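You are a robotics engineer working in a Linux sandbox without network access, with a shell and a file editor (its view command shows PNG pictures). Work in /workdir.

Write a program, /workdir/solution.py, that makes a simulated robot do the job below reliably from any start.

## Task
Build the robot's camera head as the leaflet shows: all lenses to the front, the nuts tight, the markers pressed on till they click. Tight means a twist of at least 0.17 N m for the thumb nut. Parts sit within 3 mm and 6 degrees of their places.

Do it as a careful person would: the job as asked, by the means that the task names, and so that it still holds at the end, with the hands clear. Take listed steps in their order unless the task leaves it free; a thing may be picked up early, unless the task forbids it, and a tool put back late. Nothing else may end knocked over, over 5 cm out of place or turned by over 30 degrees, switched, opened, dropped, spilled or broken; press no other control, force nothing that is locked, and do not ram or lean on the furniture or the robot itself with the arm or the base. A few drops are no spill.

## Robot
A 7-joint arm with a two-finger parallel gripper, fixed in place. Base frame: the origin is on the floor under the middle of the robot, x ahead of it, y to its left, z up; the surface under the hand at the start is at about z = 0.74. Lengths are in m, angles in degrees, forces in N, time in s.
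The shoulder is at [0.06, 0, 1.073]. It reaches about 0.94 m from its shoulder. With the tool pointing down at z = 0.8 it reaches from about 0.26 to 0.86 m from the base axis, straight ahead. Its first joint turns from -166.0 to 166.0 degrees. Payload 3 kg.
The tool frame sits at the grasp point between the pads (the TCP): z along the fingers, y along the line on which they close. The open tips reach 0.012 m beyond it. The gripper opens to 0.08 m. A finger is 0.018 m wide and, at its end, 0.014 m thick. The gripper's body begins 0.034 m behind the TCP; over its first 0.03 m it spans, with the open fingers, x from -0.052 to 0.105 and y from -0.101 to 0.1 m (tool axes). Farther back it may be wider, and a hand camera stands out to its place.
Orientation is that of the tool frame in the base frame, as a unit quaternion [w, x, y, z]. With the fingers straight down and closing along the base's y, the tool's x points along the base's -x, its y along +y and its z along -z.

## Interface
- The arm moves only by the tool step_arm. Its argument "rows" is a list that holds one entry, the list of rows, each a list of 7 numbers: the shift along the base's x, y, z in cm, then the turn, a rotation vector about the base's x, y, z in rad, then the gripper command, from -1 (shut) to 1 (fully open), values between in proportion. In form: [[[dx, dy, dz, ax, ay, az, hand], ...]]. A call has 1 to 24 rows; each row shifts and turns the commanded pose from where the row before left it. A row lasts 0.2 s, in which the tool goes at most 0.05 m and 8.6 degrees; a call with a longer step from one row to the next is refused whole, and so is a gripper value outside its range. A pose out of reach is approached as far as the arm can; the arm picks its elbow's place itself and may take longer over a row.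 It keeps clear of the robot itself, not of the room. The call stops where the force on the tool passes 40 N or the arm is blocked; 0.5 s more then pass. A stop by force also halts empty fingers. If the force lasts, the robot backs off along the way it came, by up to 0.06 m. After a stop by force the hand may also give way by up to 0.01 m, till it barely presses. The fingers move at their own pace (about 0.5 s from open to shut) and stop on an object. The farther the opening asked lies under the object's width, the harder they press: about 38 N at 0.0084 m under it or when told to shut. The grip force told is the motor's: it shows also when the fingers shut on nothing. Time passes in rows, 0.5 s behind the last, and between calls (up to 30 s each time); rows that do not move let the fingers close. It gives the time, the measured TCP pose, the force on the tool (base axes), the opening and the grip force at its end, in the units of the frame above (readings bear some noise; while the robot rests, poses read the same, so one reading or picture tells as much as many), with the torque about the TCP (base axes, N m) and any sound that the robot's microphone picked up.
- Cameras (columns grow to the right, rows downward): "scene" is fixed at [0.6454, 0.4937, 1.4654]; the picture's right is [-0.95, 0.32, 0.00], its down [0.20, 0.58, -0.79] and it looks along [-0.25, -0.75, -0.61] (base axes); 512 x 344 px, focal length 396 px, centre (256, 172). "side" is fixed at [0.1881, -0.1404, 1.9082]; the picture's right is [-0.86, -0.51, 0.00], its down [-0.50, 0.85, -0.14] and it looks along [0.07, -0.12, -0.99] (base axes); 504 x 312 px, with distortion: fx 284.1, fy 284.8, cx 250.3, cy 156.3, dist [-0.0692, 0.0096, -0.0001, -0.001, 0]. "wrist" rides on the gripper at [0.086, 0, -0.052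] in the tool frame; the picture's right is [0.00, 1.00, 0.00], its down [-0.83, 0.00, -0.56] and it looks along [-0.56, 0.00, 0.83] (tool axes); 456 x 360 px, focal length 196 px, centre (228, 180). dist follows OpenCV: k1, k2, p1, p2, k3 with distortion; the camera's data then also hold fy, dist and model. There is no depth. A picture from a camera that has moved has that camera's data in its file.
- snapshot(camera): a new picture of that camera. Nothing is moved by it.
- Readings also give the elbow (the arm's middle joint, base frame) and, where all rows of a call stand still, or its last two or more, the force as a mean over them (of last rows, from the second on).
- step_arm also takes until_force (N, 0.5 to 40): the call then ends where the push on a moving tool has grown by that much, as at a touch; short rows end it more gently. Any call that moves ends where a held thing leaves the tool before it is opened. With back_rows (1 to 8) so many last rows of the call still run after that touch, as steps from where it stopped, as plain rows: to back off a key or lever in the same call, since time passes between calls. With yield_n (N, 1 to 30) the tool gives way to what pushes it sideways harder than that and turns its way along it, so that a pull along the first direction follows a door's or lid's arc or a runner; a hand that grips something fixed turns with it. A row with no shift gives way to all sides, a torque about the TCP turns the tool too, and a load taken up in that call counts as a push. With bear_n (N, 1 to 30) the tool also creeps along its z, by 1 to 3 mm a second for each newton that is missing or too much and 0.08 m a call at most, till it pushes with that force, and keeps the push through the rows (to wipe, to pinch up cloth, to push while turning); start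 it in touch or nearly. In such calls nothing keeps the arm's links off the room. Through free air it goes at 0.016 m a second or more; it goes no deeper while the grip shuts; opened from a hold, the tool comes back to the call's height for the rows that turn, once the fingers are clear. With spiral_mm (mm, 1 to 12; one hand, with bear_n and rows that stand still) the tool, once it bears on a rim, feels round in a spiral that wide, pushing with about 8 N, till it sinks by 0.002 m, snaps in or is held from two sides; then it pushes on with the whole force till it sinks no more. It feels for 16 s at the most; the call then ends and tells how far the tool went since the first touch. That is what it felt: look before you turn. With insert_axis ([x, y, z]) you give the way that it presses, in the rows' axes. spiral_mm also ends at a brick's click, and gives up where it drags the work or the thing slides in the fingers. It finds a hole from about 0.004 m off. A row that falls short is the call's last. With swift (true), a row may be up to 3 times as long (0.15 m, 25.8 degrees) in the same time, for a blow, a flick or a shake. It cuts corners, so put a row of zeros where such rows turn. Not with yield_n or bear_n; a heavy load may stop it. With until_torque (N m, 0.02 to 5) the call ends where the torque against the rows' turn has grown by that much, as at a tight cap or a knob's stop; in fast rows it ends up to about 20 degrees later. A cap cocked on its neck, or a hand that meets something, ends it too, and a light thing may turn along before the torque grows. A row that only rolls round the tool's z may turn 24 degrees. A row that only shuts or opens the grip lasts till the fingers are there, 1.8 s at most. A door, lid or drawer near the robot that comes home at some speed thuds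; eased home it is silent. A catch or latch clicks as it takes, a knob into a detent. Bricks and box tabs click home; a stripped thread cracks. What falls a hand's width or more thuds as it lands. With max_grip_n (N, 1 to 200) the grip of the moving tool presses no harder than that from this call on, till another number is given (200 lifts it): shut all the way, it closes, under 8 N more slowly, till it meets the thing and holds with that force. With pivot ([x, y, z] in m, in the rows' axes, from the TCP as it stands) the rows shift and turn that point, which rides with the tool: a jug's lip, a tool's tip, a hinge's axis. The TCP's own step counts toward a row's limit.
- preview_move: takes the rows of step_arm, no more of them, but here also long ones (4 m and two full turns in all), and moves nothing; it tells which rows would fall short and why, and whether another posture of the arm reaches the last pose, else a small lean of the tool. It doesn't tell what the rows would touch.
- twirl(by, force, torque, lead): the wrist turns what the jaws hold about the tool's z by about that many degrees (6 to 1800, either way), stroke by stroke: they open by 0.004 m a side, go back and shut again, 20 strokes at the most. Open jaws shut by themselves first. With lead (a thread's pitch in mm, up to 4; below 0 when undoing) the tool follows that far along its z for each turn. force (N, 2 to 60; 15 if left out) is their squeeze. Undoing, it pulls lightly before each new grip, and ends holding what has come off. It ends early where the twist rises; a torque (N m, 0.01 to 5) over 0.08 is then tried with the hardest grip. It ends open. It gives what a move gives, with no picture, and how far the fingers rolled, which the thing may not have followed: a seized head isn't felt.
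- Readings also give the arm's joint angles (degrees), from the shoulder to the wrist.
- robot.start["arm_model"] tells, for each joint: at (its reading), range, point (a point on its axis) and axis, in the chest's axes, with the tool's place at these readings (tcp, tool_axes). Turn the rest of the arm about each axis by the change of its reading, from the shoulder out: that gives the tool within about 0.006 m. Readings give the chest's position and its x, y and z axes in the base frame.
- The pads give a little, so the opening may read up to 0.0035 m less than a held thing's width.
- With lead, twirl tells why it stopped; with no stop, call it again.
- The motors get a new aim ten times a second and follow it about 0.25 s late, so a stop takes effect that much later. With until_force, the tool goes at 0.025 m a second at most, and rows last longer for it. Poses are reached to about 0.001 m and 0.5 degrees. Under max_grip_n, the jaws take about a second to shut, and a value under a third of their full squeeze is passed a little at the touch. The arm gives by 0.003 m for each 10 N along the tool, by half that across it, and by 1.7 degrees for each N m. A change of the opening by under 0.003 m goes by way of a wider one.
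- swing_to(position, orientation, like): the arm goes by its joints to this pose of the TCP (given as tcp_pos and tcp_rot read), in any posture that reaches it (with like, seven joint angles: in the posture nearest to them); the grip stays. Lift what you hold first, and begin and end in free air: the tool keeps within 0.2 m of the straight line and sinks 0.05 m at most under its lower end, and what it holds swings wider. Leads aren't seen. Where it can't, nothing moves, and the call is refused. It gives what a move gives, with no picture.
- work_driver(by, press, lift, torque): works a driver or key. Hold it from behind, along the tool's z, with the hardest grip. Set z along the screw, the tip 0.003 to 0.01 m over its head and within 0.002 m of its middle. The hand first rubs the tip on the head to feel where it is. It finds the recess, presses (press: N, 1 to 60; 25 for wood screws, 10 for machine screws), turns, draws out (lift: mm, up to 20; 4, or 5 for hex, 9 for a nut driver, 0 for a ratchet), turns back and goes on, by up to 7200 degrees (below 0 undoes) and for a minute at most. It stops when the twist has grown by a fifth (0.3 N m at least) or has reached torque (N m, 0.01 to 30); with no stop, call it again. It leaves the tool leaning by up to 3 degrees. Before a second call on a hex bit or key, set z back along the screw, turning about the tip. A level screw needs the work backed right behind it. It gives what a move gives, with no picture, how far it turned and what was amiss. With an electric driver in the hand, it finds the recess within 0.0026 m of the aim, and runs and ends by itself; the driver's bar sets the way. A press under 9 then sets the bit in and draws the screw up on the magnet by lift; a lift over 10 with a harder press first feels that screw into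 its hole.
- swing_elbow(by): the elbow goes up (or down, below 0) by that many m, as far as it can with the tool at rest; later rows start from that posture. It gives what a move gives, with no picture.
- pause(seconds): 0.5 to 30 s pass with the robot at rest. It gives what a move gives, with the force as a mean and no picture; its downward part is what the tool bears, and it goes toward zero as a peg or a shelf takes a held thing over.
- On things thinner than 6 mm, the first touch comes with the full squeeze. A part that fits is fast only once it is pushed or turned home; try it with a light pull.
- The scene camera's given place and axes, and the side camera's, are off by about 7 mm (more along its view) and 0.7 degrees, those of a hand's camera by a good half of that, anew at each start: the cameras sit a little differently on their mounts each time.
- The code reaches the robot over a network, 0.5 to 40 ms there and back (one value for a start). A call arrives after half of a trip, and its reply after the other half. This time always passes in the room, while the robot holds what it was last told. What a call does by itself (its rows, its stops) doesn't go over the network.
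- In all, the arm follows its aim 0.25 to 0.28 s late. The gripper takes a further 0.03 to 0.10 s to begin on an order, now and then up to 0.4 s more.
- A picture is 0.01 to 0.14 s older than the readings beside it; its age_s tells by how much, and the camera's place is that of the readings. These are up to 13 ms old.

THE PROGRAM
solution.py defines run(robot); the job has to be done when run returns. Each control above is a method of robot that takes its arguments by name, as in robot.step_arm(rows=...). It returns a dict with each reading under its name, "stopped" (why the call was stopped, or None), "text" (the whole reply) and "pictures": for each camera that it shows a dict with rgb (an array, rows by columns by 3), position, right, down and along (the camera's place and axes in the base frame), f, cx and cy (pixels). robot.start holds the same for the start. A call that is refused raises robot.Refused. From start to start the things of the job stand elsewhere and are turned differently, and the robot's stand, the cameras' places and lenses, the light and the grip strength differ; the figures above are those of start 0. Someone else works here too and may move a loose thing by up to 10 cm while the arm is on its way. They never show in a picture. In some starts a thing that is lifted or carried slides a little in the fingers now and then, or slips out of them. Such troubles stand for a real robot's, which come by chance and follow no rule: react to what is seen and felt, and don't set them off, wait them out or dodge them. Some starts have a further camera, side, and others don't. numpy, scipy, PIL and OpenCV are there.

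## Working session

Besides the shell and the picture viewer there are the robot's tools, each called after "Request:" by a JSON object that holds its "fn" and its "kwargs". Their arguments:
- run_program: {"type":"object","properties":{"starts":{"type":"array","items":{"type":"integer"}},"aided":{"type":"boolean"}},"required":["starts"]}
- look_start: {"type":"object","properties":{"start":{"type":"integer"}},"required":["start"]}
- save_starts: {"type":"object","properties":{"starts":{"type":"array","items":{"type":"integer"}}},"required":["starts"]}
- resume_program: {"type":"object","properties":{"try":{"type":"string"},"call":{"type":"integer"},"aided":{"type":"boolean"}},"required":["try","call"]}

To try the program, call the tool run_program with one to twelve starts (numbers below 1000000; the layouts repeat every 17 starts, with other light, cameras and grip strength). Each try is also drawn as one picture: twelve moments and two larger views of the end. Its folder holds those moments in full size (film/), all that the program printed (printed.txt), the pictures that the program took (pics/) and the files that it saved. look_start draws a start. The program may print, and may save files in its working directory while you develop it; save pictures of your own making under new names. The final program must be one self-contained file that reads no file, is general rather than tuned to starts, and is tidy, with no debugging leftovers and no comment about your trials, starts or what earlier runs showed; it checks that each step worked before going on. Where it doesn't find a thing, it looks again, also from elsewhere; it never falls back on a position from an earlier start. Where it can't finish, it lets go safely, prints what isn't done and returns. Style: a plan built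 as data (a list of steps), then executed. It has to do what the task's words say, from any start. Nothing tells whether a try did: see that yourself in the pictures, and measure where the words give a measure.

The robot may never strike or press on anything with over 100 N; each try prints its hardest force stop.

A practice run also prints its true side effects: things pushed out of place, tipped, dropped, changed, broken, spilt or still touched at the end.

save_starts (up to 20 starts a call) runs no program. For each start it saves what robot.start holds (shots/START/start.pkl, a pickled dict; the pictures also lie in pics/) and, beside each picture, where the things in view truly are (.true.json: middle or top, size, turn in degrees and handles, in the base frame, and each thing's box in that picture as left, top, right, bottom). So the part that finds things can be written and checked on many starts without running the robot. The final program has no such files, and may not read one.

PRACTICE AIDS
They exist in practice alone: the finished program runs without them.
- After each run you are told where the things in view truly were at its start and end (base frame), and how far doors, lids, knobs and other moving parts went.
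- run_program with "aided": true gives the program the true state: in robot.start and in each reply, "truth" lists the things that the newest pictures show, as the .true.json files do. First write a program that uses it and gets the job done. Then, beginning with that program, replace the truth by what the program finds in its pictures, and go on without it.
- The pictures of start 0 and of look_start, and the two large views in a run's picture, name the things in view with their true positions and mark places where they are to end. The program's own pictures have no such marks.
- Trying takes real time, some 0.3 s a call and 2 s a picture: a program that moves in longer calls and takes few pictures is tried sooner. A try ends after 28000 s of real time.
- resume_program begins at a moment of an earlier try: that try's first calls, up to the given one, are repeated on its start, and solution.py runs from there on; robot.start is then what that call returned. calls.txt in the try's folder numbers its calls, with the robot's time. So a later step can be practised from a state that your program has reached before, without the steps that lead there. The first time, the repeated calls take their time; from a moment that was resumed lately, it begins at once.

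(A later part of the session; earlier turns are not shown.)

```bash
cd /workdir && cat src/a_geometry.py src/b_parts.py
```

```text
import functools
import itertools
import re
from collections import Counter, namedtuple

import cv2
import numpy as np
from scipy.spatial import ConvexHull, cKDTree
from scipy.spatial.transform import Rotation

MM = 0.001
UP = np.array([0.0, 0.0, 1.0])


# ---------------------------------------------------------------- frames

def frame(position=(0, 0, 0), rotation=np.eye(3)):
    pose = np.eye(4)
    pose[:3, :3], pose[:3, 3] = rotation, position
    return pose


def turn(axis, degrees):
    """The frame that is turned about its x, y or z axis."""
    c, s = np.cos(np.radians(degrees)), np.sin(np.radians(degrees))
    i, j = {"x": (1, 2), "y": (2, 0), "z": (0, 1)}[axis]
    pose = np.eye(4)
    pose[i, i], pose[i, j], pose[j, i], pose[j, j] = c, -s, s, c
    return pose


def at(x=0.0, y=0.0, z=0.0):
    """The frame that is shifted by so many mm."""
    return frame(np.array([x, y, z]) * MM)


def twist(six):
    """The frame that is shifted by the first three numbers and turned by the last three."""
    return frame(six[:3], cv2.Rodrigues(np.array(six[3:], float))[0])


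def inverse(pose):
    return frame(-pose[:3, :3].T @ pose[:3, 3], pose[:3, :3].T)


def apply(pose, points):
    return points @ pose[:3, :3].T + pose[:3, 3]


def shifted(pose, by):
    return frame(pose[:3, 3] + by, pose[:3, :3])


def rotation_between(a, b):
    """The rotation vector, in base axes, that turns frame a into frame b."""
    return Rotation.from_matrix(b[:3, :3] @ a[:3, :3].T).as_rotvec()


def unit(v):
    return v / np.maximum(np.linalg.norm(v, axis=-1, keepdims=True), 1e-12)


def angle_between(a, b):
    return np.degrees(np.arccos(np.clip(unit(a) @ unit(b), -1, 1)))


def heading(pose):
    return np.degrees(np.arctan2(pose[1, 0], pose[0, 0]))


def wrap(degrees):
    return (degrees + 180) % 360 - 180


# ---------------------------------------------------------------- shapes

Solid = namedtuple("Solid", "points paint traced")


def box(x, y, z, paint, bevel=0.0, traced=True):
    """A box over the given ranges in mm, its edges rounded by the bevel."""
    low, high = np.array([x, y, z], float).T
    signs = np.array(list(itertools.product((-1, 1), repeat=3)))
    core = (low + high) / 2 + signs * ((high - low) / 2 - bevel)
    outward = unit(np.array(list(itertools.product((0, 1), repeat=3))[1:], float))
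    points = core[:, None] + bevel * signs[:, None] * outward
    return Solid(np.unique(points.reshape(-1, 3), axis=0) * MM, paint, traced)


def lathe(profile, paint, where=np.eye(4), sides=20, traced=True):
    """A solid of revolution from (radius, height) pairs in mm."""
    a = np.arange(sides) * 2 * np.pi / sides
    mean = 2 / (1 + np.cos(np.pi / sides))
    points = [(mean * r * np.cos(t), mean * r * np.sin(t), z) for r, z in profile for t in a]
    return Solid(apply(where, np.array(points) * MM), paint, traced)


def rod(radius, z, paint, where=np.eye(4), sides=20, traced=True):
    return lathe([(radius, z[0]), (radius, z[1])], paint, where, sides, traced)


def ball(radius, z, paint, where=np.eye(4)):
    a = np.radians(np.arange(-81, 82, 18))
    return lathe(list(zip(1.006 * radius * np.cos(a), z + 1.006 * radius * np.sin(a))), paint, where)


def prism(outline, z, paint, traced=True):
    return Solid(np.array([(x, y, h) for x, y in outline for h in z]) * MM, paint, traced)


def moved(solids, pose):
    return [solid._replace(points=apply(pose, solid.points)) for solid in solids]


def skin(solids, pitch):
    """Points all over the solids, about a pitch apart."""
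    patches = []
    for solid in solids:
        for a, b, c in solid.points[ConvexHull(solid.points).simplices]:
            n = int(np.ceil(np.linalg.norm([a - b, b - c, c - a], axis=1).max() / pitch))
            i, j = np.triu_indices(n + 1)
            patches.append(a + np.outer(j, b - a) / n + np.outer(i, c - b) / n)
    points = np.vstack([solid.points for solid in solids] + patches)
    return points[np.unique((points / pitch).round(), axis=0, return_index=True)[1]]


class Model:
    """A thing made of painted convex solids."""

    def __init__(self, solids, spacing=1.5 * MM):
        self.solids = solids
        planes, self.first, edges = [], [], []
        for index, solid in enumerate(solids):
            hull = ConvexHull(solid.points)
            self.first.append(sum(map(len, planes)))
            planes.append(np.unique(hull.equations.round(7) + 0.0, axis=0))
            if solid.traced:
                edges += self._edges(hull, index, spacing)
        self.planes = np.vstack(planes)
        self.paints = np.array([PAINT[s.paint] for s in solids])
        self.corners = np.vstack([s.points for s in solids])
        self.middle = (self.corners.min(0) + self.corners.max(0)) / 2
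        self.radius = np.linalg.norm(self.corners - self.middle, axis=1).max()
        self.edges = np.array(edges).reshape(-1, 14)

    @staticmethod
    def _edges(hull, index, spacing):
        """Rows of point, direction, the normals of both faces, length and solid."""
        rows = []
        for face, (corners, neighbours) in enumerate(zip(hull.simplices, hull.neighbors)):
            for k, other in enumerate(neighbours):
                n, m = hull.equations[face, :3], hull.equations[other, :3]
                if other > face and n @ m < 0.99999:
                    a, b = hull.points[np.delete(corners, k)]
                    length = np.linalg.norm(b - a)
                    count = max(1, round(length / spacing))
                    rows += [(*(a + (b - a) * (i + 0.5) / count), *((b - a) / length), *n, *m,
                              length / count, index) for i in range(count)]
        return rows

    def cast(self, origin, rays):
        """How far each ray runs till it meets the model, and the solid that it meets."""
        reach, which = np.full(len(rays), np.inf), np.zeros(len(rays), int)
        offset = self.middle - origin
        near = np.flatnonzero(offset @ offset - (rays @ offset) ** 2 < self.radius ** 2)
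        if len(near):
            slope = (self.planes[:, :3] @ rays[near].T).astype(np.float32)
            slope[slope == 0] = 1e-12
            run = (-(self.planes[:, :3] @ origin + self.planes[:, 3])).astype(np.float32)[:, None] / slope
            enter = np.maximum.reduceat(np.where(slope < 0, run, -np.inf), self.first)
            leave = np.minimum.reduceat(np.where(slope > 0, run, np.inf), self.first)
            enter[(enter > leave) | (enter < 0)] = np.inf
            reach[near], which[near] = enter.min(0), enter.argmin(0)
        return reach, which

    def contains(self, points, depth):
        """Which of the points lie at least so deep in a solid."""
        outside = self.planes[:, :3] @ points.T + self.planes[:, 3:]
        return (np.maximum.reduceat(outside, self.first) < -depth).any(0)

    def outline(self, eye):
        """The edge samples that bound a solid as seen from the eye, with the way out of it."""
        sight = eye - self.edges[:, :3]
        a, b = (sight * self.edges[:, 6:9]).sum(1), (sight * self.edges[:, 9:12]).sum(1)
        rows = self.edges[a * b < 0]
        outward = unit(np.cross(rows[:, 3:6], eye - rows[:, :3]))
        outward *= np.sign((outward * (rows[:, 6:9] + rows[:, 9:12])).sum(1))[:, None]
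        return rows[:, :3], rows[:, 3:6], outward, rows[:, 12], rows[:, 13].astype(int)



# ---------------------------------------------------------------- the parts
# Sizes in mm. Each part's origin lies under the middle of its body, and its front faces -y.

COLOURS = {
    "table": (108, 128, 111), "metal": (175, 175, 172), "white": (220, 220, 212), "ball": (165, 165, 165),
    "dark": (42, 42, 42), "foot": (64, 64, 65), "steel": (92, 93, 90), "teal": (42, 84, 90),
    "blue": (56, 85, 150), "orange": (205, 110, 56), "red": (115, 42, 30), "yellow": (165, 136, 44),
    "brass": (148, 112, 38), "bore": (48, 20, 12), "green": (58, 102, 70), "hand": (140, 142, 142),
}
PAINT = {name: index for index, name in enumerate(COLOURS)}
FORWARD = turn("x", 90)
STUDS = [(-108, -32), (-108, 32), (108, -32), (108, 32)]
TRAY_PINS = [(x, y) for x in (-69, -23, 23, 69) for y in (-24, 24)]
DECK, STUD_TOP, SPACER_HEIGHT, PLATE, RAILS, TRAY_TOP = 46.0, 105.0, 42.0, 6.0, 20.0, 8.0


def pocket(x, y, width, depth, floor, paint):
    """Four low walls round a place of the given inner size."""
    a, b, wall, z = width / 2, depth / 2, 2.3, (floor, floor + 4.8)
    return [box((x - a - wall, x + a + wall), (y + s * b, y + s * (b + wall))[::s], z, paint) for s in (-1, 1)] + \
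           [box((x + s * a, x + s * (a + wall))[::s], (y - b - wall, y + b + wall), z, paint) for s in (-1, 1)]


def sheet(outline, z, paint):
    """A flat piece whose top catches the light while its sides stay dim."""
    return [prism(outline, (z[1] - 0.3, z[1]), paint), prism(outline, (z[0], z[1] - 0.3), "steel", traced=False)]


def rectangle(a, b):
    return [(-a, -b), (a, -b), (a, b), (-a, b)]


def hole(radius, x, y, z, paint):
    return rod(radius, (z - 0.1, z + 0.02), paint, at(x, y), 16)


def base_solids():
    solids = sheet(rectangle(119.6, 44.55), (DECK - 6, DECK), "metal")
    solids += [rod(73.65, (0, 14.9), "foot", sides=40), rod(25, (14.9, DECK - 6), "foot", traced=False),
               box((-94.7, 94.7), (-47.85, -44.55), (29.2, DECK - 0.1), "teal")]
    for x, width in ((-62, 32.2), (0, 38.2), (62, 32.2)):
        solids += pocket(x, -16, width, 36.2, DECK, "dark")
    solids += [rod(3, (DECK, STUD_TOP - 2), "steel", at(x, y), 12, traced=False) for x, y in STUDS]
    return solids + [rod(2.5, (DECK, DECK + 10), "steel", at(x, 28), 12, traced=False) for x in (-47, 47)]


def top_plate_solids():
    solids = sheet(rectangle(90, 27), (0, PLATE), "metal")
    for s in (-1, 1):
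        end = [(s * x, k * y) for x, y in ((78, 27), (94, 44), (120, 44)) for k in (-1, 1)]
        solids += sheet(end, (0, PLATE), "metal") + pocket(s * 84, 0, 23.7, 23.7, PLATE, "dark")
    solids += pocket(0, -11, 111.7, 25.7, PLATE, "teal")
    return solids + [rod(3, (PLATE, PLATE + 10), "steel", at(x, 18), 12, traced=False) for x in (-54, -18, 18, 54)]


def stand_solids():
    rails = [box((x - 5, x + 5), (-41, 41), (4, RAILS), "metal", traced=False) for x in (-60, 60)]
    return rails + [box((-72, 72), (-45, 45), (0, 4), "metal", traced=False)]


def tray_solids():
    pins = [rod(3, (TRAY_TOP, TRAY_TOP + 10), "steel", at(x, y), 12, traced=False) for x, y in TRAY_PINS]
    return sheet(rectangle(91.5, 44.3), (0, TRAY_TOP), "white") + pins


def leaflet_solids():
    prop = [(x, y, z) for x in (-210, 210) for y, z in ((10, 0), (170, 0), (140, 235))]
    face = moved([box((-210, 210), (0, 297), (-2, 0), "white")], turn("x", 60))
    return face + [Solid(np.array(prop) * MM, "steel", False)]


def board_solids():
    chips = [box((x - 6.7, x + 6.7), (-6.7, 6.7), (3, 6), "dark") for x in (-29.4, 29.4)]
    holes = [hole(3, x, 0, 3, "table") for x in (-47, 47)]
    heat_sink = sheet(rectangle(16, 11), (3, 22), "metal")
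    return [box((-54.8, 54.8), (-12.7, 12.7), (0, 3), "green")] + heat_sink + chips + holes


def blue_camera_solids():
    axis = at(z=18.3) @ FORWARD
    lens = [rod(9, (16.9, 22), "dark", axis), rod(10.6, (22, 38.8), "dark", axis)]
    return [box((-14.85, 14.85), (-16.9, 16.9), (0, 32.3), "blue", 2)] + lens


def orange_camera_solids():
    return [box((-17.85, 17.85), (-16.7, 16.7), (0, 34.3), "orange", 2.5), rod(11, (16.7, 24.6), "dark", at(z=19) @ FORWARD)]


def lamp_solids():
    return [box((-11, 11), (-11, 11), (0, 30.2), "yellow", 2), rod(9.1, (11, 14), "metal", at(z=18.9) @ FORWARD)]


def spacer_solids():
    return [rod(7.3, (0, SPACER_HEIGHT), "red"), rod(3.4, (-0.02, SPACER_HEIGHT + 0.02), "bore", sides=16)]


def nut_solids():
    return [rod(12.3, (5.7, 15.1), "brass"), rod(7, (0, 5.7), "brass"), rod(3, (-0.02, 15.12), "bore", sides=16)]


def sensor_solids():
    lenses = [rod(r, (11.8, 11.9), "dark", at(x, 0, 15.3) @ FORWARD) for x, r in ((-36.5, 5.1), (8.2, 3.4), (36.5, 5.1))]
    window = box((-51, 51), (-11.8, -11.7), (8, 23), "steel", traced=False)
    return [box((-54.7, 54.7), (-11.7, 11.7), (0, 26.6), "dark", 3), window] + lenses


def marker_solids(height):
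    return [rod(7.3, (0, 17.2), "dark"), rod(2.8, (17.2, height - 8), "dark", sides=12), ball(9.5, height, "ball")]


@functools.cache
def hand_in_view(opening):
    """The fingers and the palm's edge as the hand's camera sees them, in tool axes."""
    half = opening / 2
    sections = [(9, 0, 14, 12), (9, 0, 17, -6), (10.5, 4, 26, -28), (10.5, 4, 26, -36)]
    fingers = [Solid(np.array([(k * x, s * (half + y), z) for x, *ys, z in sections for k in (-1, 1) for y in ys]) * MM,
                     "hand", False) for s in (-1, 1)]
    return Model(fingers + [box((-21, 21), (-100, 100), (-50, -35), "hand", traced=False)])


# A grip closes along an axis through a middle. That middle lies at one of the spots on the pads: (x, z) in tool axes.
Grip = namedtuple("Grip", "middle axis width spots cost")
PAD_CORNERS = [(-4, 7), (4, 7), (-6, 9), (6, 9)]


def deep(*depths):
    return [(0, depth) for depth in depths]


class Kind:
    """A sort of thing: its shape and how it may be gripped.

    After a turn by the period it is the same; after a turn by alike only a close look tells the difference."""

    def __init__(self, name, solids, grips=(), period=360, alike=360, reversible=False, ledge=None, pitch=3.0):
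        self.name, self.grips, self.period, self.ledge = name, grips, period, ledge
        self.model = Model(solids, pitch / 2 * MM)
        self.skin = skin(solids, pitch * MM)
        self.body = (solids[0].points.min(0) + solids[0].points.max(0)) / 2
        self.round, self.big = period < 90, self.model.radius > 0.08
        ends = [np.eye(4)] + [frame(2 * self.body) @ turn("x", 180)] * reversible
        self.turns = np.array([end @ turn("z", angle) for end in ends for angle in range(0, 360, period)])
        self.lookalikes = [turn("z", angle) for angle in range(0, 360, alike)]

    def turned_like(self, pose, other):
        """The same thing in the same place, its axes as near as they can be to those of another pose."""
        pose = max(pose @ self.turns, key=lambda same: (same * other)[:3, :3].sum())
        between = inverse(pose) @ other
        spin = np.degrees(np.arctan2(between[1, 0] - between[0, 1], between[0, 0] + between[1, 1]))
        return pose @ turn("z", spin * self.round)


ROUND = 15
BASE = Kind("base", base_solids(), alike=180, ledge=DECK)
STAND = Kind("stand", stand_solids(), period=180, ledge=4.0)
PLATE_ON_STAND = Kind("top plate", moved(top_plate_solids(), at(z=RAILS)) + stand_solids(), alike=180)
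TRAY = Kind("tray", tray_solids(), period=180, ledge=TRAY_TOP)
LEAFLET = Kind("leaflet", leaflet_solids(), pitch=10.0)
BLUE_CAMERA = Kind("blue camera", blue_camera_solids(), [
    Grip((0, -3, 23), "x", 30, deep(5, 2), 0), Grip((0, -11, 18), "y", 56, deep(7, 3), 4),
    Grip((0, -3, 16), "z", 32, deep(10, 6), 0), Grip((0, 0, 12), "x", 30, deep(10, 6), 4)])
ORANGE_CAMERA = Kind("orange camera", orange_camera_solids(), [
    Grip((0, 0, 25), "x", 36, deep(4, 1), 0), Grip((0, -4, 19), "y", 42, deep(7, 3), 4),
    Grip((0, 0, 17), "z", 34, deep(10, 6), 0), Grip((0, 0, 13), "x", 36, deep(10, 6), 4)], alike=90)
LAMP = Kind("lamp", lamp_solids(), [
    Grip((0, 0, 22), "x", 22, deep(5, 2, 8), 0), Grip((0, -1.5, 21), "y", 25, deep(5, 2, 8), 1),
    Grip((0, 0, 15), "z", 30, deep(8, 5), 0), Grip((0, 0, 10), "x", 22, deep(5, 8), 4)], alike=90)
BOARD = Kind("circuit board", board_solids(), [
    Grip((0, 0, 16), "x", 32, deep(8, 6), 0), Grip((0, 0, 16), "y", 22, deep(6, 8), 1),
    Grip((0, 0, 11), "z", 22, deep(8), 4)], period=180)
SPACER = Kind("spacer", spacer_solids(), [
    Grip((0, 0, 33), "x", 15, deep(3) + PAD_CORNERS, 0), Grip((0, 0, 21), "x", 15, deep(6, 9), 2)],
    period=ROUND, reversible=True)
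TOP_PLATE = Kind("top plate", top_plate_solids(), [
    Grip((x, 0, 3), "y", 54, deep(5, 10.5), abs(x) / 6) for x in (0, -20, 20, -40, 40)], alike=180, ledge=PLATE)
NUT = Kind("thumb nut", nut_solids(), [
    Grip((0, 0, 10), "x", 24, deep(8.5) + PAD_CORNERS, 0), Grip((0, 0, 7.5), "z", 15, deep(6), 2)], period=ROUND)
SHORT_MARKER, LONG_MARKER = (
    Kind(name, marker_solids(height), [Grip((0, 0, height), "x", 19, deep(3, 6) + PAD_CORNERS[:2], 0)], period=ROUND)
    for name, height in (("short marker", 36.3), ("long marker", 62.4)))
SENSOR = Kind("depth sensor", sensor_solids(), [
    Grip((x, 0, 24), "y", 24, deep(6), abs(x) / 10) for x in (2, 6, 30, 34, -38, -42)] + [
    Grip((x, 0, 13.3), axis, width, deep(5, 8), 8) for x in (-38, 0, 38) for axis, width in (("y", 24), ("z", 27))], alike=180)
```

```bash
cd /workdir && cat src/c_vision.py src/d_search.py src/e_arm.py
```

```text
# ---------------------------------------------------------------- pictures

LIGHT_WEIGHT = 0.5


def tones(rgb):
    """Colours as log lightness and two log ratios, in which a colour cast is a mere shift."""
    log = np.log(np.asarray(rgb, np.float32) + np.float32(12))
    r, g, b = log[..., 0], log[..., 1], log[..., 2]
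    return np.stack([LIGHT_WEIGHT * (r + g + b) / 3, r - g, b - g], axis=-1)


TONES = tones(list(COLOURS.values()))


# Paints that are told apart only by their shading form one family: (paints, dimmest, brightest, glare).
FAMILIES = {
    "table": (["table"], 0.55, 1.35, 35), "light": (["metal", "white", "ball"], 0.53, 1.2, 40),
    "dark": (["dark", "foot"], 0.2, 1.2, 0), "teal": (["teal"], 0.4, 1.2, 45), "blue": (["blue"], 0.3, 1.2, 60),
    "orange": (["orange"], 0.55, 1.2, 50), "red": (["red", "bore"], 0.45, 1.8, 25),
    "gold": (["yellow", "brass"], 0.35, 1.8, 50), "green": (["green"], 0.5, 1.2, 12),
}
FAMILY = np.array([max((k for k, family in enumerate(FAMILIES.values()) if name in family[0]), default=-1)
                   for name in COLOURS])
GRADES = 48


def family_chart():
    """For each colour of a coarse cube, how likely it is to belong to each family."""
    values = 255 * ((np.arange(GRADES) + 0.5) / GRADES) ** 2
    cube = tones(np.stack(np.meshgrid(values, values, values, indexing="ij"), -1).reshape(-1, 3))
    distances = []
    for paints, dimmest, brightest, glare in FAMILIES.values():
        samples = [np.minimum(shade * np.array(COLOURS[paint]) + shine, 255) for paint in paints
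                   for shade in np.geomspace(dimmest, brightest, 16) for shine in np.linspace(0, glare, 4)]
        distances.append(cKDTree(tones(samples)).query(cube)[0])
    likelihood = (1 + (np.array(distances).T / 0.09) ** 2) ** -3.0
    return (255 * likelihood / likelihood.sum(1, keepdims=True)).astype(np.uint8).reshape(GRADES, GRADES, GRADES, -1)


FAMILY_CHART = family_chart()


class View:
    """One picture and the camera that took it."""

    def __init__(self, picture, blockers=()):
        self.raw = np.asarray(picture["rgb"], np.float32)
        axes = np.array([picture["right"], picture["down"], picture["along"]]).T
        self.told = frame(picture["position"], Rotation.from_matrix(axes).as_matrix())
        self.focal = np.array([picture["f"], picture.get("fy", picture["f"])], float)
        self.centre = np.array([picture["cx"], picture["cy"]]) - 0.5
        self.size = np.array(self.raw.shape[1::-1])
        if picture.get("dist") is not None:
            matrix = np.array([[self.focal[0], 0, self.centre[0]], [0, self.focal[1], self.centre[1]], [0, 0, 1]])
            self.raw = cv2.undistort(self.raw, matrix, np.array(picture["dist"], float))
        self.pose, self.rgb, self.blockers = self.told, self.raw, list(blockers)

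    def balanced(self, gain, correction):
        """Takes out the camera's colour cast and the error of its mount."""
        self.pose = self.told @ correction
        self.rgb = np.minimum(self.raw * gain.astype(np.float32), np.float32(255 * gain.min()))
        return self

    def families(self):
        grade = (GRADES * np.sqrt(np.minimum(cv2.GaussianBlur(self.rgb, (3, 3), 0.5), 254) / 255)).astype(int)
        return FAMILY_CHART[grade[..., 0], grade[..., 1], grade[..., 2]]

    def unblocked(self):
        """The pixels that the hand, or what it holds, does not cover."""
        mask = np.ones(self.raw.shape[:2], np.uint8)
        for model, pose in self.blockers:
            for solid in model.solids:
                cv2.fillConvexPoly(mask, cv2.convexHull(self.project(apply(pose, solid.points)).astype(np.int32)), 0)
        return cv2.erode(mask, np.ones((9, 9), np.uint8))

    @property
    def eye(self):
        return self.pose[:3, 3]

    def project(self, points):
        local = (points - self.eye) @ self.pose[:3, :3]
        return local[..., :2] / np.maximum(local[..., 2:], 1e-3) * self.focal + self.centre

    def rays(self, pixels):
        flat = (np.asarray(pixels, float) - self.centre) / self.focal
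        return unit(np.concatenate([flat, np.ones_like(flat[..., :1])], -1) @ self.pose[:3, :3].T)

    def on_level(self, pixels, z):
        rays = self.rays(pixels)
        return self.eye + rays * ((z - self.eye[2]) / np.minimum(rays[..., 2:], -1e-3))

    def shows(self, pixels, margin=2):
        return ((pixels >= margin) & (pixels <= self.size - 1 - margin)).all(-1)

    def sample(self, image, pixels):
        grid = np.ascontiguousarray(pixels, np.float32)
        return cv2.remap(image, grid, None, cv2.INTER_LINEAR, borderMode=cv2.BORDER_REPLICATE)

    def cast(self, things, pixels):
        """For each pixel the distance to the nearest of the (model, pose) things, its paint and index."""
        rays = self.rays(pixels)
        reach, paint = np.full(len(rays), np.inf), np.full(len(rays), PAINT["table"])
        owner = np.full(len(rays), -1)
        for index, (model, pose) in enumerate(things):
            run, solid = model.cast((self.eye - pose[:3, 3]) @ pose[:3, :3], rays @ pose[:3, :3])
            nearer = run < reach
            reach[nearer], paint[nearer], owner[nearer] = run[nearer], model.paints[solid[nearer]], index
        return reach, paint, owner


# ---------------------------------------------------------------- fitting models to edges

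Outline = namedtuple("Outline", "points normals weights inside outside")


def visible_outline(view, model, pose, others=(), most=400):
    """The model's edge points at which the picture should change from one paint to another."""
    points, along, outward, lengths, solids = model.outline((view.eye - pose[:3, 3]) @ pose[:3, :3])
    world = apply(pose, points)
    pixels = view.project(world)
    tangent = view.project(apply(pose, points + 1e-4 * along)) - pixels
    normals = unit(tangent[:, ::-1] * [1, -1])
    normals *= np.sign((normals * (view.project(apply(pose, points + 1e-4 * outward)) - pixels)).sum(1))[:, None]
    weights = np.linalg.norm(tangent, axis=1) * lengths / 1e-4
    keep = np.flatnonzero(view.shows(pixels, 3))
    keep = keep[::max(1, len(keep) // most)]
    things = [(model, pose), *others, *view.blockers]
    sides = pixels[keep] + np.array([-0.25, 0.35, 1.6])[:, None, None] * normals[keep]
    reach, paint, owner = (a.reshape(3, -1) for a in view.cast(things, sides.reshape(-1, 2)))
    distance = np.linalg.norm(world[keep] - view.eye, axis=1)
    inside = model.paints[solids[keep]]
    good = (owner[0] == 0) & (paint[0] == inside) & (paint[1] != inside) & (paint[2] != inside)
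    good &= (reach[1] > distance - 1.0 * MM) & ((owner[2] <= 0) | (reach[2] > distance - 3 * MM))
    keep = keep[good]
    return Outline(points[keep], normals[keep], weights[keep], inside[good], paint[1][good])


def find_edges(view, outline, pose, span):
    """Searches across the outline for the expected change of colour: its pixels and its clearness."""
    pixels = view.project(apply(pose, outline.points))
    steps = np.arange(-round(2 * span) - 5, round(2 * span) + 6) / 2
    line = pixels[:, None] + steps[:, None] * outline.normals[:, None]
    beside = outline.normals[:, None, ::-1] * [0.7, -0.7]
    rgb = sum(view.sample(view.rgb, line + k * beside) for k in (-1, 0, 1)) / 3
    tone = tones(rgb)
    expected = TONES[outline.outside] - TONES[outline.inside]
    size = np.maximum(np.linalg.norm(expected, axis=1), 0.2)[:, None]
    change = tone[:, 8:-2] - tone[:, 2:-8]
    match = (change * unit(expected)[:, None]).sum(2)
    match = np.maximum(match, 0) ** 2 / (np.linalg.norm(change, axis=2) + 1e-6) / size
    best = (np.minimum(match, 1 + 0.2 * match) * np.exp(-0.5 * (steps[5:-5] / (span + 0.5)) ** 2)).argmax(1)
    rows = np.arange(len(best))[:, None]
    window = rgb[rows, best[:, None] + np.arange(11)]
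    direction = unit(window[:, 8] - window[:, 2])
    slope = np.maximum(((window[:, 2:] - window[:, :-2]) * direction[:, None]).sum(2), 0) ** 2 + 1e-6
    slope *= np.array([0.1, 0.5, 0.9, 1, 1, 1, 0.9, 0.5, 0.1])
    offset = steps[5 + best] + (slope * (np.arange(9) - 4) / 2).sum(1) / slope.sum(1)
    return pixels + offset[:, None] * outline.normals, np.clip(match[rows[:, 0], best] / 0.4, 0, 1)


def slack(x=0.0, y=0.0, z=0.0, roll=0.0, pitch=0.0, yaw=0.0):
    """How far a pose may be off: mm along and degrees about three axes. Zero holds it."""
    return np.r_[np.array([x, y, z]) * MM, np.radians([roll, pitch, yaw])]


FLAT = slack(x=20, y=20, yaw=20)
Fit = namedtuple("Fit", "pose support length by_paint correction spread")


def fit(model, pose, views, free=FLAT, spans=(6, 3, 1.5, 1), others=(), axes=np.eye(3), mount=None, most=400):
    """Moves the model till its outline lies on the edges in the views.

    With mount (a slack) the camera's place on the hand is found along with it."""
    pivot = frame(apply(pose, model.middle), axes)
    in_pivot = inverse(pivot) @ pose
    scale = np.r_[free, np.zeros(6) if mount is None else mount]
    loose = np.flatnonzero(scale)
    cameras = [view.pose for view in views]

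    def place(values):
        full = np.zeros(12)
        full[loose] = values * scale[loose]
        if mount is not None:
            for view, camera in zip(views, cameras):
                view.pose = camera @ twist(full[6:])
        return pivot @ twist(full[:6]) @ in_pivot

    def misses(values):
        now = place(values)
        return np.concatenate([((view.project(apply(now, outline.points)) - found) * outline.normals).sum(1)
                               for view, outline, (found, _) in zip(views, outlines, edges)])

    values, normal = np.zeros(len(loose)), np.eye(len(loose))
    for span in spans:
        pose = place(values)
        outlines = [visible_outline(view, model, pose, others, most) for view in views]
        seen = [i for i, outline in enumerate(outlines) if len(outline.points)]
        if sum(len(outline.points) for outline in outlines) < 8:
            return Fit(pose, 0.0, 0.0, {}, None, np.full(6, np.inf))
        edges = [find_edges(views[i], outline, pose, span) if i in seen else (np.zeros((0, 2)), np.zeros(0))
                 for i, outline in enumerate(outlines)]
        lengths = np.concatenate([outline.weights for outline in outlines])
        clear = np.concatenate([clearness for _, clearness in edges])
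        miss = misses(values)
        if len(loose):
            slope = np.array([(misses(values + 1e-3 * e) - miss) / 1e-3 for e in np.eye(len(loose))]).T
            change = np.zeros(len(loose))
            for width in (1.0, 0.6, 0.4, 0.3):
                weight = lengths * clear / (1 + ((miss + slope @ change) / (width * max(span, 1.3))) ** 2) ** 2
                normal = slope.T @ (weight[:, None] * slope) + np.eye(len(loose))
                change = -np.linalg.solve(normal, slope.T @ (weight * miss) + values)
            values = values + change
    agree = lengths * clear * np.exp(-0.5 * (misses(values) / 0.9) ** 2)
    paints = np.concatenate([outline.inside for outline in outlines])
    by_paint = {name: (agree[paints == k].sum(), lengths[paints == k].sum()) for name, k in PAINT.items()}
    spread = np.zeros(12)
    spread[loose] = np.sqrt(np.diag(np.linalg.inv(normal))) * scale[loose]
    pose = place(values)
    return Fit(pose, agree.sum() / lengths.sum(), lengths.sum(), by_paint, inverse(views[0].told) @ views[0].pose, spread)



# ---------------------------------------------------------------- searching the table

LEVELS = tuple((8 * np.arange(7) - 1) * MM)


class Evidence:
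    """The colour families that the views agree on, in a grid of cells at some heights over a floor."""

    def __init__(self, views, middle, half, floor, cell, heights):
        self.floor, self.cell, self.heights = floor, cell, tuple(heights)
        steps = np.arange(-half, half, cell)
        grid = np.stack(np.meshgrid(middle[0] + steps, middle[1] + steps), -1)
        self.width, self.places = len(steps), grid.reshape(-1, 2)
        self.shares = np.zeros((len(heights), len(FAMILIES), len(self.places)), np.float32)
        for level, height in enumerate(heights):
            points = np.dstack([grid, np.full(grid.shape[:2], floor + height)])
            total, weights = 0, 1e-3
            for view in views:
                pixels, sight = view.project(points), view.eye - points
                steepness = sight[..., 2] ** 2 / (sight ** 2).sum(-1)
                weight = (view.shows(pixels) * view.sample(view.unblocked, pixels) * steepness ** 2).astype(np.float32)
                total, weights = total + weight[..., None] * view.sample(view.families, pixels), weights + weight
            self.shares[level] = (total / weights[..., None] / 255).reshape(-1, len(FAMILIES)).T


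@functools.cache
def template(model, cell, heights):
    """Points in and round a model that look the same from all sides: (family, weight, levels, places) groups."""
    random = np.random.default_rng(0)
    low, high = model.corners.min(0), model.corners.max(0)
    levels = random.choice([k for k, z in enumerate(heights) if z <= high[2] + cell / 2], 2500)
    points = np.c_[random.uniform(low[:2] - 2.5 * cell, high[:2] + 2.5 * cell, (len(levels), 2)), np.array(heights)[levels]]
    votes = np.zeros((len(points), len(FAMILIES) + 1))
    for lean, yaw in [(0, 0)] * 2 + [(25, yaw) for yaw in range(0, 360, 45)]:
        eye = model.middle + 0.6 * (turn("z", yaw) @ turn("y", lean))[:3, 2]
        reach, solid = model.cast(eye, unit(points + random.normal(0, cell / 4, points.shape) - eye))
        votes[np.arange(len(points)), np.where(np.isfinite(reach), FAMILY[model.paints[solid]], 0)] += 0.1
    groups = []
    for family in range(len(FAMILIES)):
        chosen = np.flatnonzero(votes[:, family] > 0.75)
        if len(chosen) >= 5:
            groups.append((family, np.sqrt(len(chosen)), levels[chosen[:60]], points[chosen[:60], :2]))
    return groups


def leaflet_template():
    """The leaflet is told by its lower edge: table before and beside it, paper behind it."""
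    def group(family, xs, ys):
        places = np.array(list(itertools.product(xs, ys))) * MM
        return list(FAMILIES).index(family), np.sqrt(len(places)), np.zeros(len(places), int), places

    along = range(-200, 201, 20)
    return [group("table", along, (-10,)), group("light", along, (10, 22)),
            group("table", (-226,), range(-12, 13, 3)), group("table", (226,), range(-12, 13, 3))]


def search(model, evidence, turns, count, allowed=True):
    """The upright poses at which the model best matches the evidence, as (score, pose), the best first."""
    ring, *body = leaflet_template() if model is LEAFLET.model else template(model, evidence.cell, evidence.heights)
    family, _, levels, places = max(body, key=lambda group: group[1])
    anchor = np.linalg.norm(places - places.mean(0), axis=1).argmin()
    cells = np.flatnonzero((evidence.shares[levels[anchor], family] > 0.2) & allowed)
    if model.radius > 20 * evidence.cell:
        cells = cells[(cells + cells // evidence.width) % 2 == 0]
    scores = np.zeros((len(turns), len(cells)))

    def agreement(group, yaw):
        shifts = np.round((group[3] - places[anchor]) @ turn("z", yaw)[:2, :2].T / evidence.cell).astype(int)
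        offsets = (group[2] * len(FAMILIES) + group[0]) * len(evidence.places) + shifts @ [1, evidence.width]
        return evidence.shares.take(offsets[:, None] + cells, mode="clip").mean(0)

    for row, yaw in enumerate(turns):
        inside = sum(group[1] * np.log(0.1 + 0.9 * agreement(group, yaw)) for group in body) / sum(g[1] for g in body)
        around = agreement(ring, yaw)
        scores[row] = np.exp(inside) * (around if model.radius > 0.09 else around + 0.7 * agreement((1, *ring[1:]), yaw))
    found = []
    while len(found) < count and scores.size and scores.max() > 0.1:
        row, column = np.unravel_index(scores.argmax(), scores.shape)
        spot = evidence.places[cells[column]]
        pose = frame([*spot, evidence.floor]) @ turn("z", turns[row]) @ frame([*-places[anchor], 0])
        found.append((scores[row, column], pose))
        scores[:, np.linalg.norm(evidence.places[cells] - spot, axis=1) < min(model.radius, 40 * MM)] = 0
    return found


def nearest_views(views, model, pose, count):
    """The views that show most of the model."""
    points = apply(pose, model.edges[::max(1, len(model.edges) // 40), :3])

    def worth(view):
        pixels = view.project(points)
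        seen = view.shows(pixels) * view.sample(view.unblocked, pixels[None])[0]
        return seen.mean() ** 2 / np.linalg.norm(view.eye - points.mean(0)) ** 2

    ranked = sorted(((worth(view), k) for k, view in enumerate(views)), reverse=True)
    return [views[k] for value, k in ranked[:count] if value > 0.15 * ranked[0][0]]


# Shade and glare make one family pass for another.
MISTAKEN = np.eye(len(FAMILIES))
for seen, meant, share in (("dark", "light", 0.4), ("light", "dark", 0.4), ("table", "green", 0.6), ("dark", "red", 0.5)):
    MISTAKEN[list(FAMILIES).index(seen), list(FAMILIES).index(meant)] = share


def likeness(model, pose, views, others=()):
    """How well the pixels that the model would cover show its colours."""
    agree, count = 0.0, 1e-9
    for view in views:
        corners = view.project(apply(pose, model.corners))
        low, high = np.maximum(corners.min(0), 0).astype(int), np.minimum(corners.max(0) + 1, view.size).astype(int)
        if (high <= low).any():
            continue
        stride = max(1, int(np.sqrt(np.prod(high - low) / 2500)))
        pixels = np.stack(np.meshgrid(*(np.arange(a, b, stride) for a, b in zip(low, high))), -1).reshape(-1, 2)
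        pixels = pixels[view.unblocked[pixels[:, 1], pixels[:, 0]] > 0]
        _, paint, owner = view.cast([(model, pose), *others], pixels)
        own = (owner == 0) & (FAMILY[paint] >= 0)
        pixels, paint = pixels[own], paint[own]
        shares = view.families[pixels[:, 1], pixels[:, 0]] / 255
        shares = shares @ MISTAKEN
        own = shares[np.arange(len(paint)), FAMILY[paint]]
        agree, count = agree + stride ** 2 * own.sum(), count + stride ** 2 * len(own)
    return agree / count


# ---------------------------------------------------------------- the arm

DOWN = np.diag([-1.0, 1.0, -1.0, 1.0])
SHOULDER = np.array([0.06, 0.0, 1.073])
MAST = np.array([-0.165, 0.175])
UPPER_ARM, FOREARM, ELBOW_OFFSET, WRIST_OFFSET, HAND_LENGTH = 316.0, 384.0, 82.5, 88.0, 207.0
JOINTS = [("z", at()), ("y", at()), ("z", at(ELBOW_OFFSET, 0, UPPER_ARM)), ("y", at(-ELBOW_OFFSET, 0, FOREARM)),
          ("z", at()), ("y", at(-WRIST_OFFSET)), ("z", at(z=HAND_LENGTH))]
LOWEST, HIGHEST = np.array([[-155, -92, -155, 34, -60, -8, -198], [155, 92, 155, 171, 60, 165, 108]])
WRIST_SWINGS = np.array([0] + [s * a for a in (3, 6, 10, 15, 20, 26, 33, 41, 50, 60) for s in (-1, 1)])
FULL_OPENING = 80.0
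EYE = np.array([86.0, 0.0, -52.0])


def azimuth(point):
    return np.degrees(np.arctan2(point[1] - SHOULDER[1], point[0] - SHOULDER[0]))


def radius(point):
    return np.hypot(*(point[:2] - SHOULDER[:2]))


def polar(r, degrees, z):
    return np.r_[SHOULDER[:2] + r * turn("z", degrees)[:2, 0], z]


def tool_pose(position, yaw, lean=0.0):
    """Fingers down; the camera looks along the yaw, and a lean tips the fingers that way."""
    return shifted(turn("z", yaw) @ DOWN @ turn("y", -lean), position)


def links(joints):
    """The frames before each joint and, last, that of the tool."""
    frames = [frame(SHOULDER)]
    for (axis, link), angle in zip(JOINTS, joints):
        frames.append(frames[-1] @ turn(axis, angle) @ link)
    return frames


def postures(pose):
    """Joint angles that reach the pose, one row for each of several ways that the wrist may point, and their costs."""
    flange = pose[:3, 3] - HAND_LENGTH * MM * pose[:3, 2] - SHOULDER
    outward = np.cross(pose[:3, 2], np.cross(UP, flange)) @ pose[:3, :3]
    j7 = np.arctan2(outward[1], -outward[0]) + np.radians(WRIST_SWINGS)
    hand = Rotation.from_matrix(pose[:3, :3]) * Rotation.from_rotvec(np.outer(-j7, UP))
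    wrist = flange + hand.apply([WRIST_OFFSET * MM, 0, 0])
    upper, fore = np.hypot(UPPER_ARM, ELBOW_OFFSET) * MM, np.hypot(FOREARM, ELBOW_OFFSET) * MM
    stretch = ((wrist ** 2).sum(1) - upper ** 2 - fore ** 2) / (2 * upper * fore)
    j4 = np.arccos(np.clip(stretch, -1, 1)) + np.arctan2(ELBOW_OFFSET, UPPER_ARM) + np.arctan2(ELBOW_OFFSET, FOREARM)
    under = MM * (ELBOW_OFFSET * (np.cos(j4) - 1) - UPPER_ARM * np.sin(j4))
    along = MM * (ELBOW_OFFSET * np.sin(j4) + UPPER_ARM * np.cos(j4) + FOREARM)
    x, y, z = hand.apply(wrist, inverse=True).T
    j5 = np.arcsin(np.clip(-y / under, -1, 1))
    j6 = np.arctan2(under * np.cos(j5), along) - np.arctan2(x, z)
    arm = (hand * Rotation.from_euler("YZY", -np.c_[j6, j5, j4])).as_matrix()
    side = np.where(arm[:, 2, 0] < 0, 1, -1)
    j1 = np.arctan2(side * arm[:, 1, 2], side * arm[:, 0, 2])
    j2, j3 = side * np.arccos(np.clip(arm[:, 2, 2], -1, 1)), np.arctan2(side * arm[:, 2, 1], -side * arm[:, 2, 0])
    joints = wrap(np.degrees(np.c_[j1, j2, j3, j4, j5, j6, j7]) - (LOWEST + HIGHEST) / 2) + (LOWEST + HIGHEST) / 2

    elbow = arm @ (MM * np.array([ELBOW_OFFSET, 0, UPPER_ARM]))
    bulge = wrist + hand.apply([0, 75 * MM, 0])
    bones = [0 * elbow, elbow, bulge, flange + 0 * elbow, pose[:3, 3] - SHOULDER + 0 * elbow]
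    spine = SHOULDER + np.vstack([np.linspace(a, b, 6) for a, b in itertools.pairwise(bones)])
    clear = np.linalg.norm(spine[..., :2] - MAST, axis=-1).min(0) > 0.11
    elbow_up = arm[:, :, 1] @ np.cross(UP, flange) > 0
    good = clear & elbow_up & (stretch < 1) & ((LOWEST < joints) & (joints < HIGHEST)).all(1)
    cost = (joints[:, 4] / 25) ** 2 + (arm[:, 2, 1] / 0.35) ** 2 + (joints[:, 2] / 45) ** 2
    return joints, np.where(good, cost, np.inf)


def posture(pose):
    """The easiest joint angles that reach the pose with room to spare, and how strained they are: or None and infinity."""
    joints, costs = postures(pose)
    best = costs.argmin()
    return joints[best] if costs[best] < np.inf else None, costs[best]


def blend(a, b, share):
    """The pose on the straight way from a to b."""
    rotation = Rotation.from_rotvec(share * rotation_between(a, b)).as_matrix() @ a[:3, :3]
    return frame(a[:3, 3] + share * (b[:3, 3] - a[:3, 3]), rotation)


def straight(a, b, step=30 * MM):
    count = max(np.linalg.norm(b[:3, 3] - a[:3, 3]) / step, np.linalg.norm(rotation_between(a, b)) / 0.1, 1)
    count = int(np.ceil(count))
    return [blend(a, b, (k + 1) / count) for k in range(count)]


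def apart(a, b):
    """The distance in mm and the angle in degrees between two poses."""
    return np.linalg.norm(a[:3, 3] - b[:3, 3]) / MM, np.degrees(np.linalg.norm(rotation_between(a, b)))


class Arm:
    """Moves the tool and keeps its latest readings."""

    def __init__(self, robot):
        self.robot, self.reply = robot, robot.start
        self.aim, self.opening, self.sounds = self.pose, FULL_OPENING, []

    @property
    def pose(self):
        return frame(self.reply["tcp_pos"], Rotation.from_quat(np.roll(self.reply["tcp_rot"], -1)).as_matrix())

    @property
    def joints(self):
        return np.array(self.reply["joint angles"], float)

    @property
    def width(self):
        return self.reply["gripper_width"] / MM

    def call(self, control, **arguments):
        """Runs one of the robot's controls, after which the arm aims at where it stands."""
        self.reply = getattr(self.robot, control)(**arguments)
        self.aim = self.pose
        self.sounds += re.findall(r"\w+", str(self.reply.get("heard", "")))
        return self.reply

    def follow(self, poses, **options):
        """Goes through the poses, one a row. Tells whether it got through without a stop."""
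        hand = float(np.clip(2 * self.opening / FULL_OPENING - 1, -1, 1))
        for first in range(0, len(poses), 24):
            part = poses[first:first + 24]
            rows = [[*(100 * (b[:3, 3] - a[:3, 3])).tolist(), *rotation_between(a, b).tolist(), hand]
                    for a, b in itertools.pairwise([self.aim, *part])]
            if self.call("step_arm", rows=[rows], **options)["stopped"]:
                return False
            self.aim = part[-1]
        return True

    def move(self, pose, step=30 * MM, **options):
        """Goes straight to the pose from where the readings say that the tool is."""
        self.aim = self.pose
        return self.follow(straight(self.aim, pose, step), **options)

    def bear(self, force, **options):
        """Presses straight down with this force."""
        self.follow([self.aim] * 8, bear_n=force, insert_axis=[0, 0, -1], **options)
        self.aim = self.pose

    def swing(self, pose, joints):
        """Goes to the pose by the joints. Tells whether it got there."""
        orientation = np.roll(Rotation.from_matrix(pose[:3, :3]).as_quat(), 1)
        try:
            self.call("swing_to", position=pose[:3, 3].tolist(), orientation=orientation.tolist(), like=joints.tolist())
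        except self.robot.Refused:
            return False
        return apart(self.pose, pose)[0] < 10

    def grip(self, opening, **options):
        self.opening = opening
        self.follow([self.aim], **options)
```

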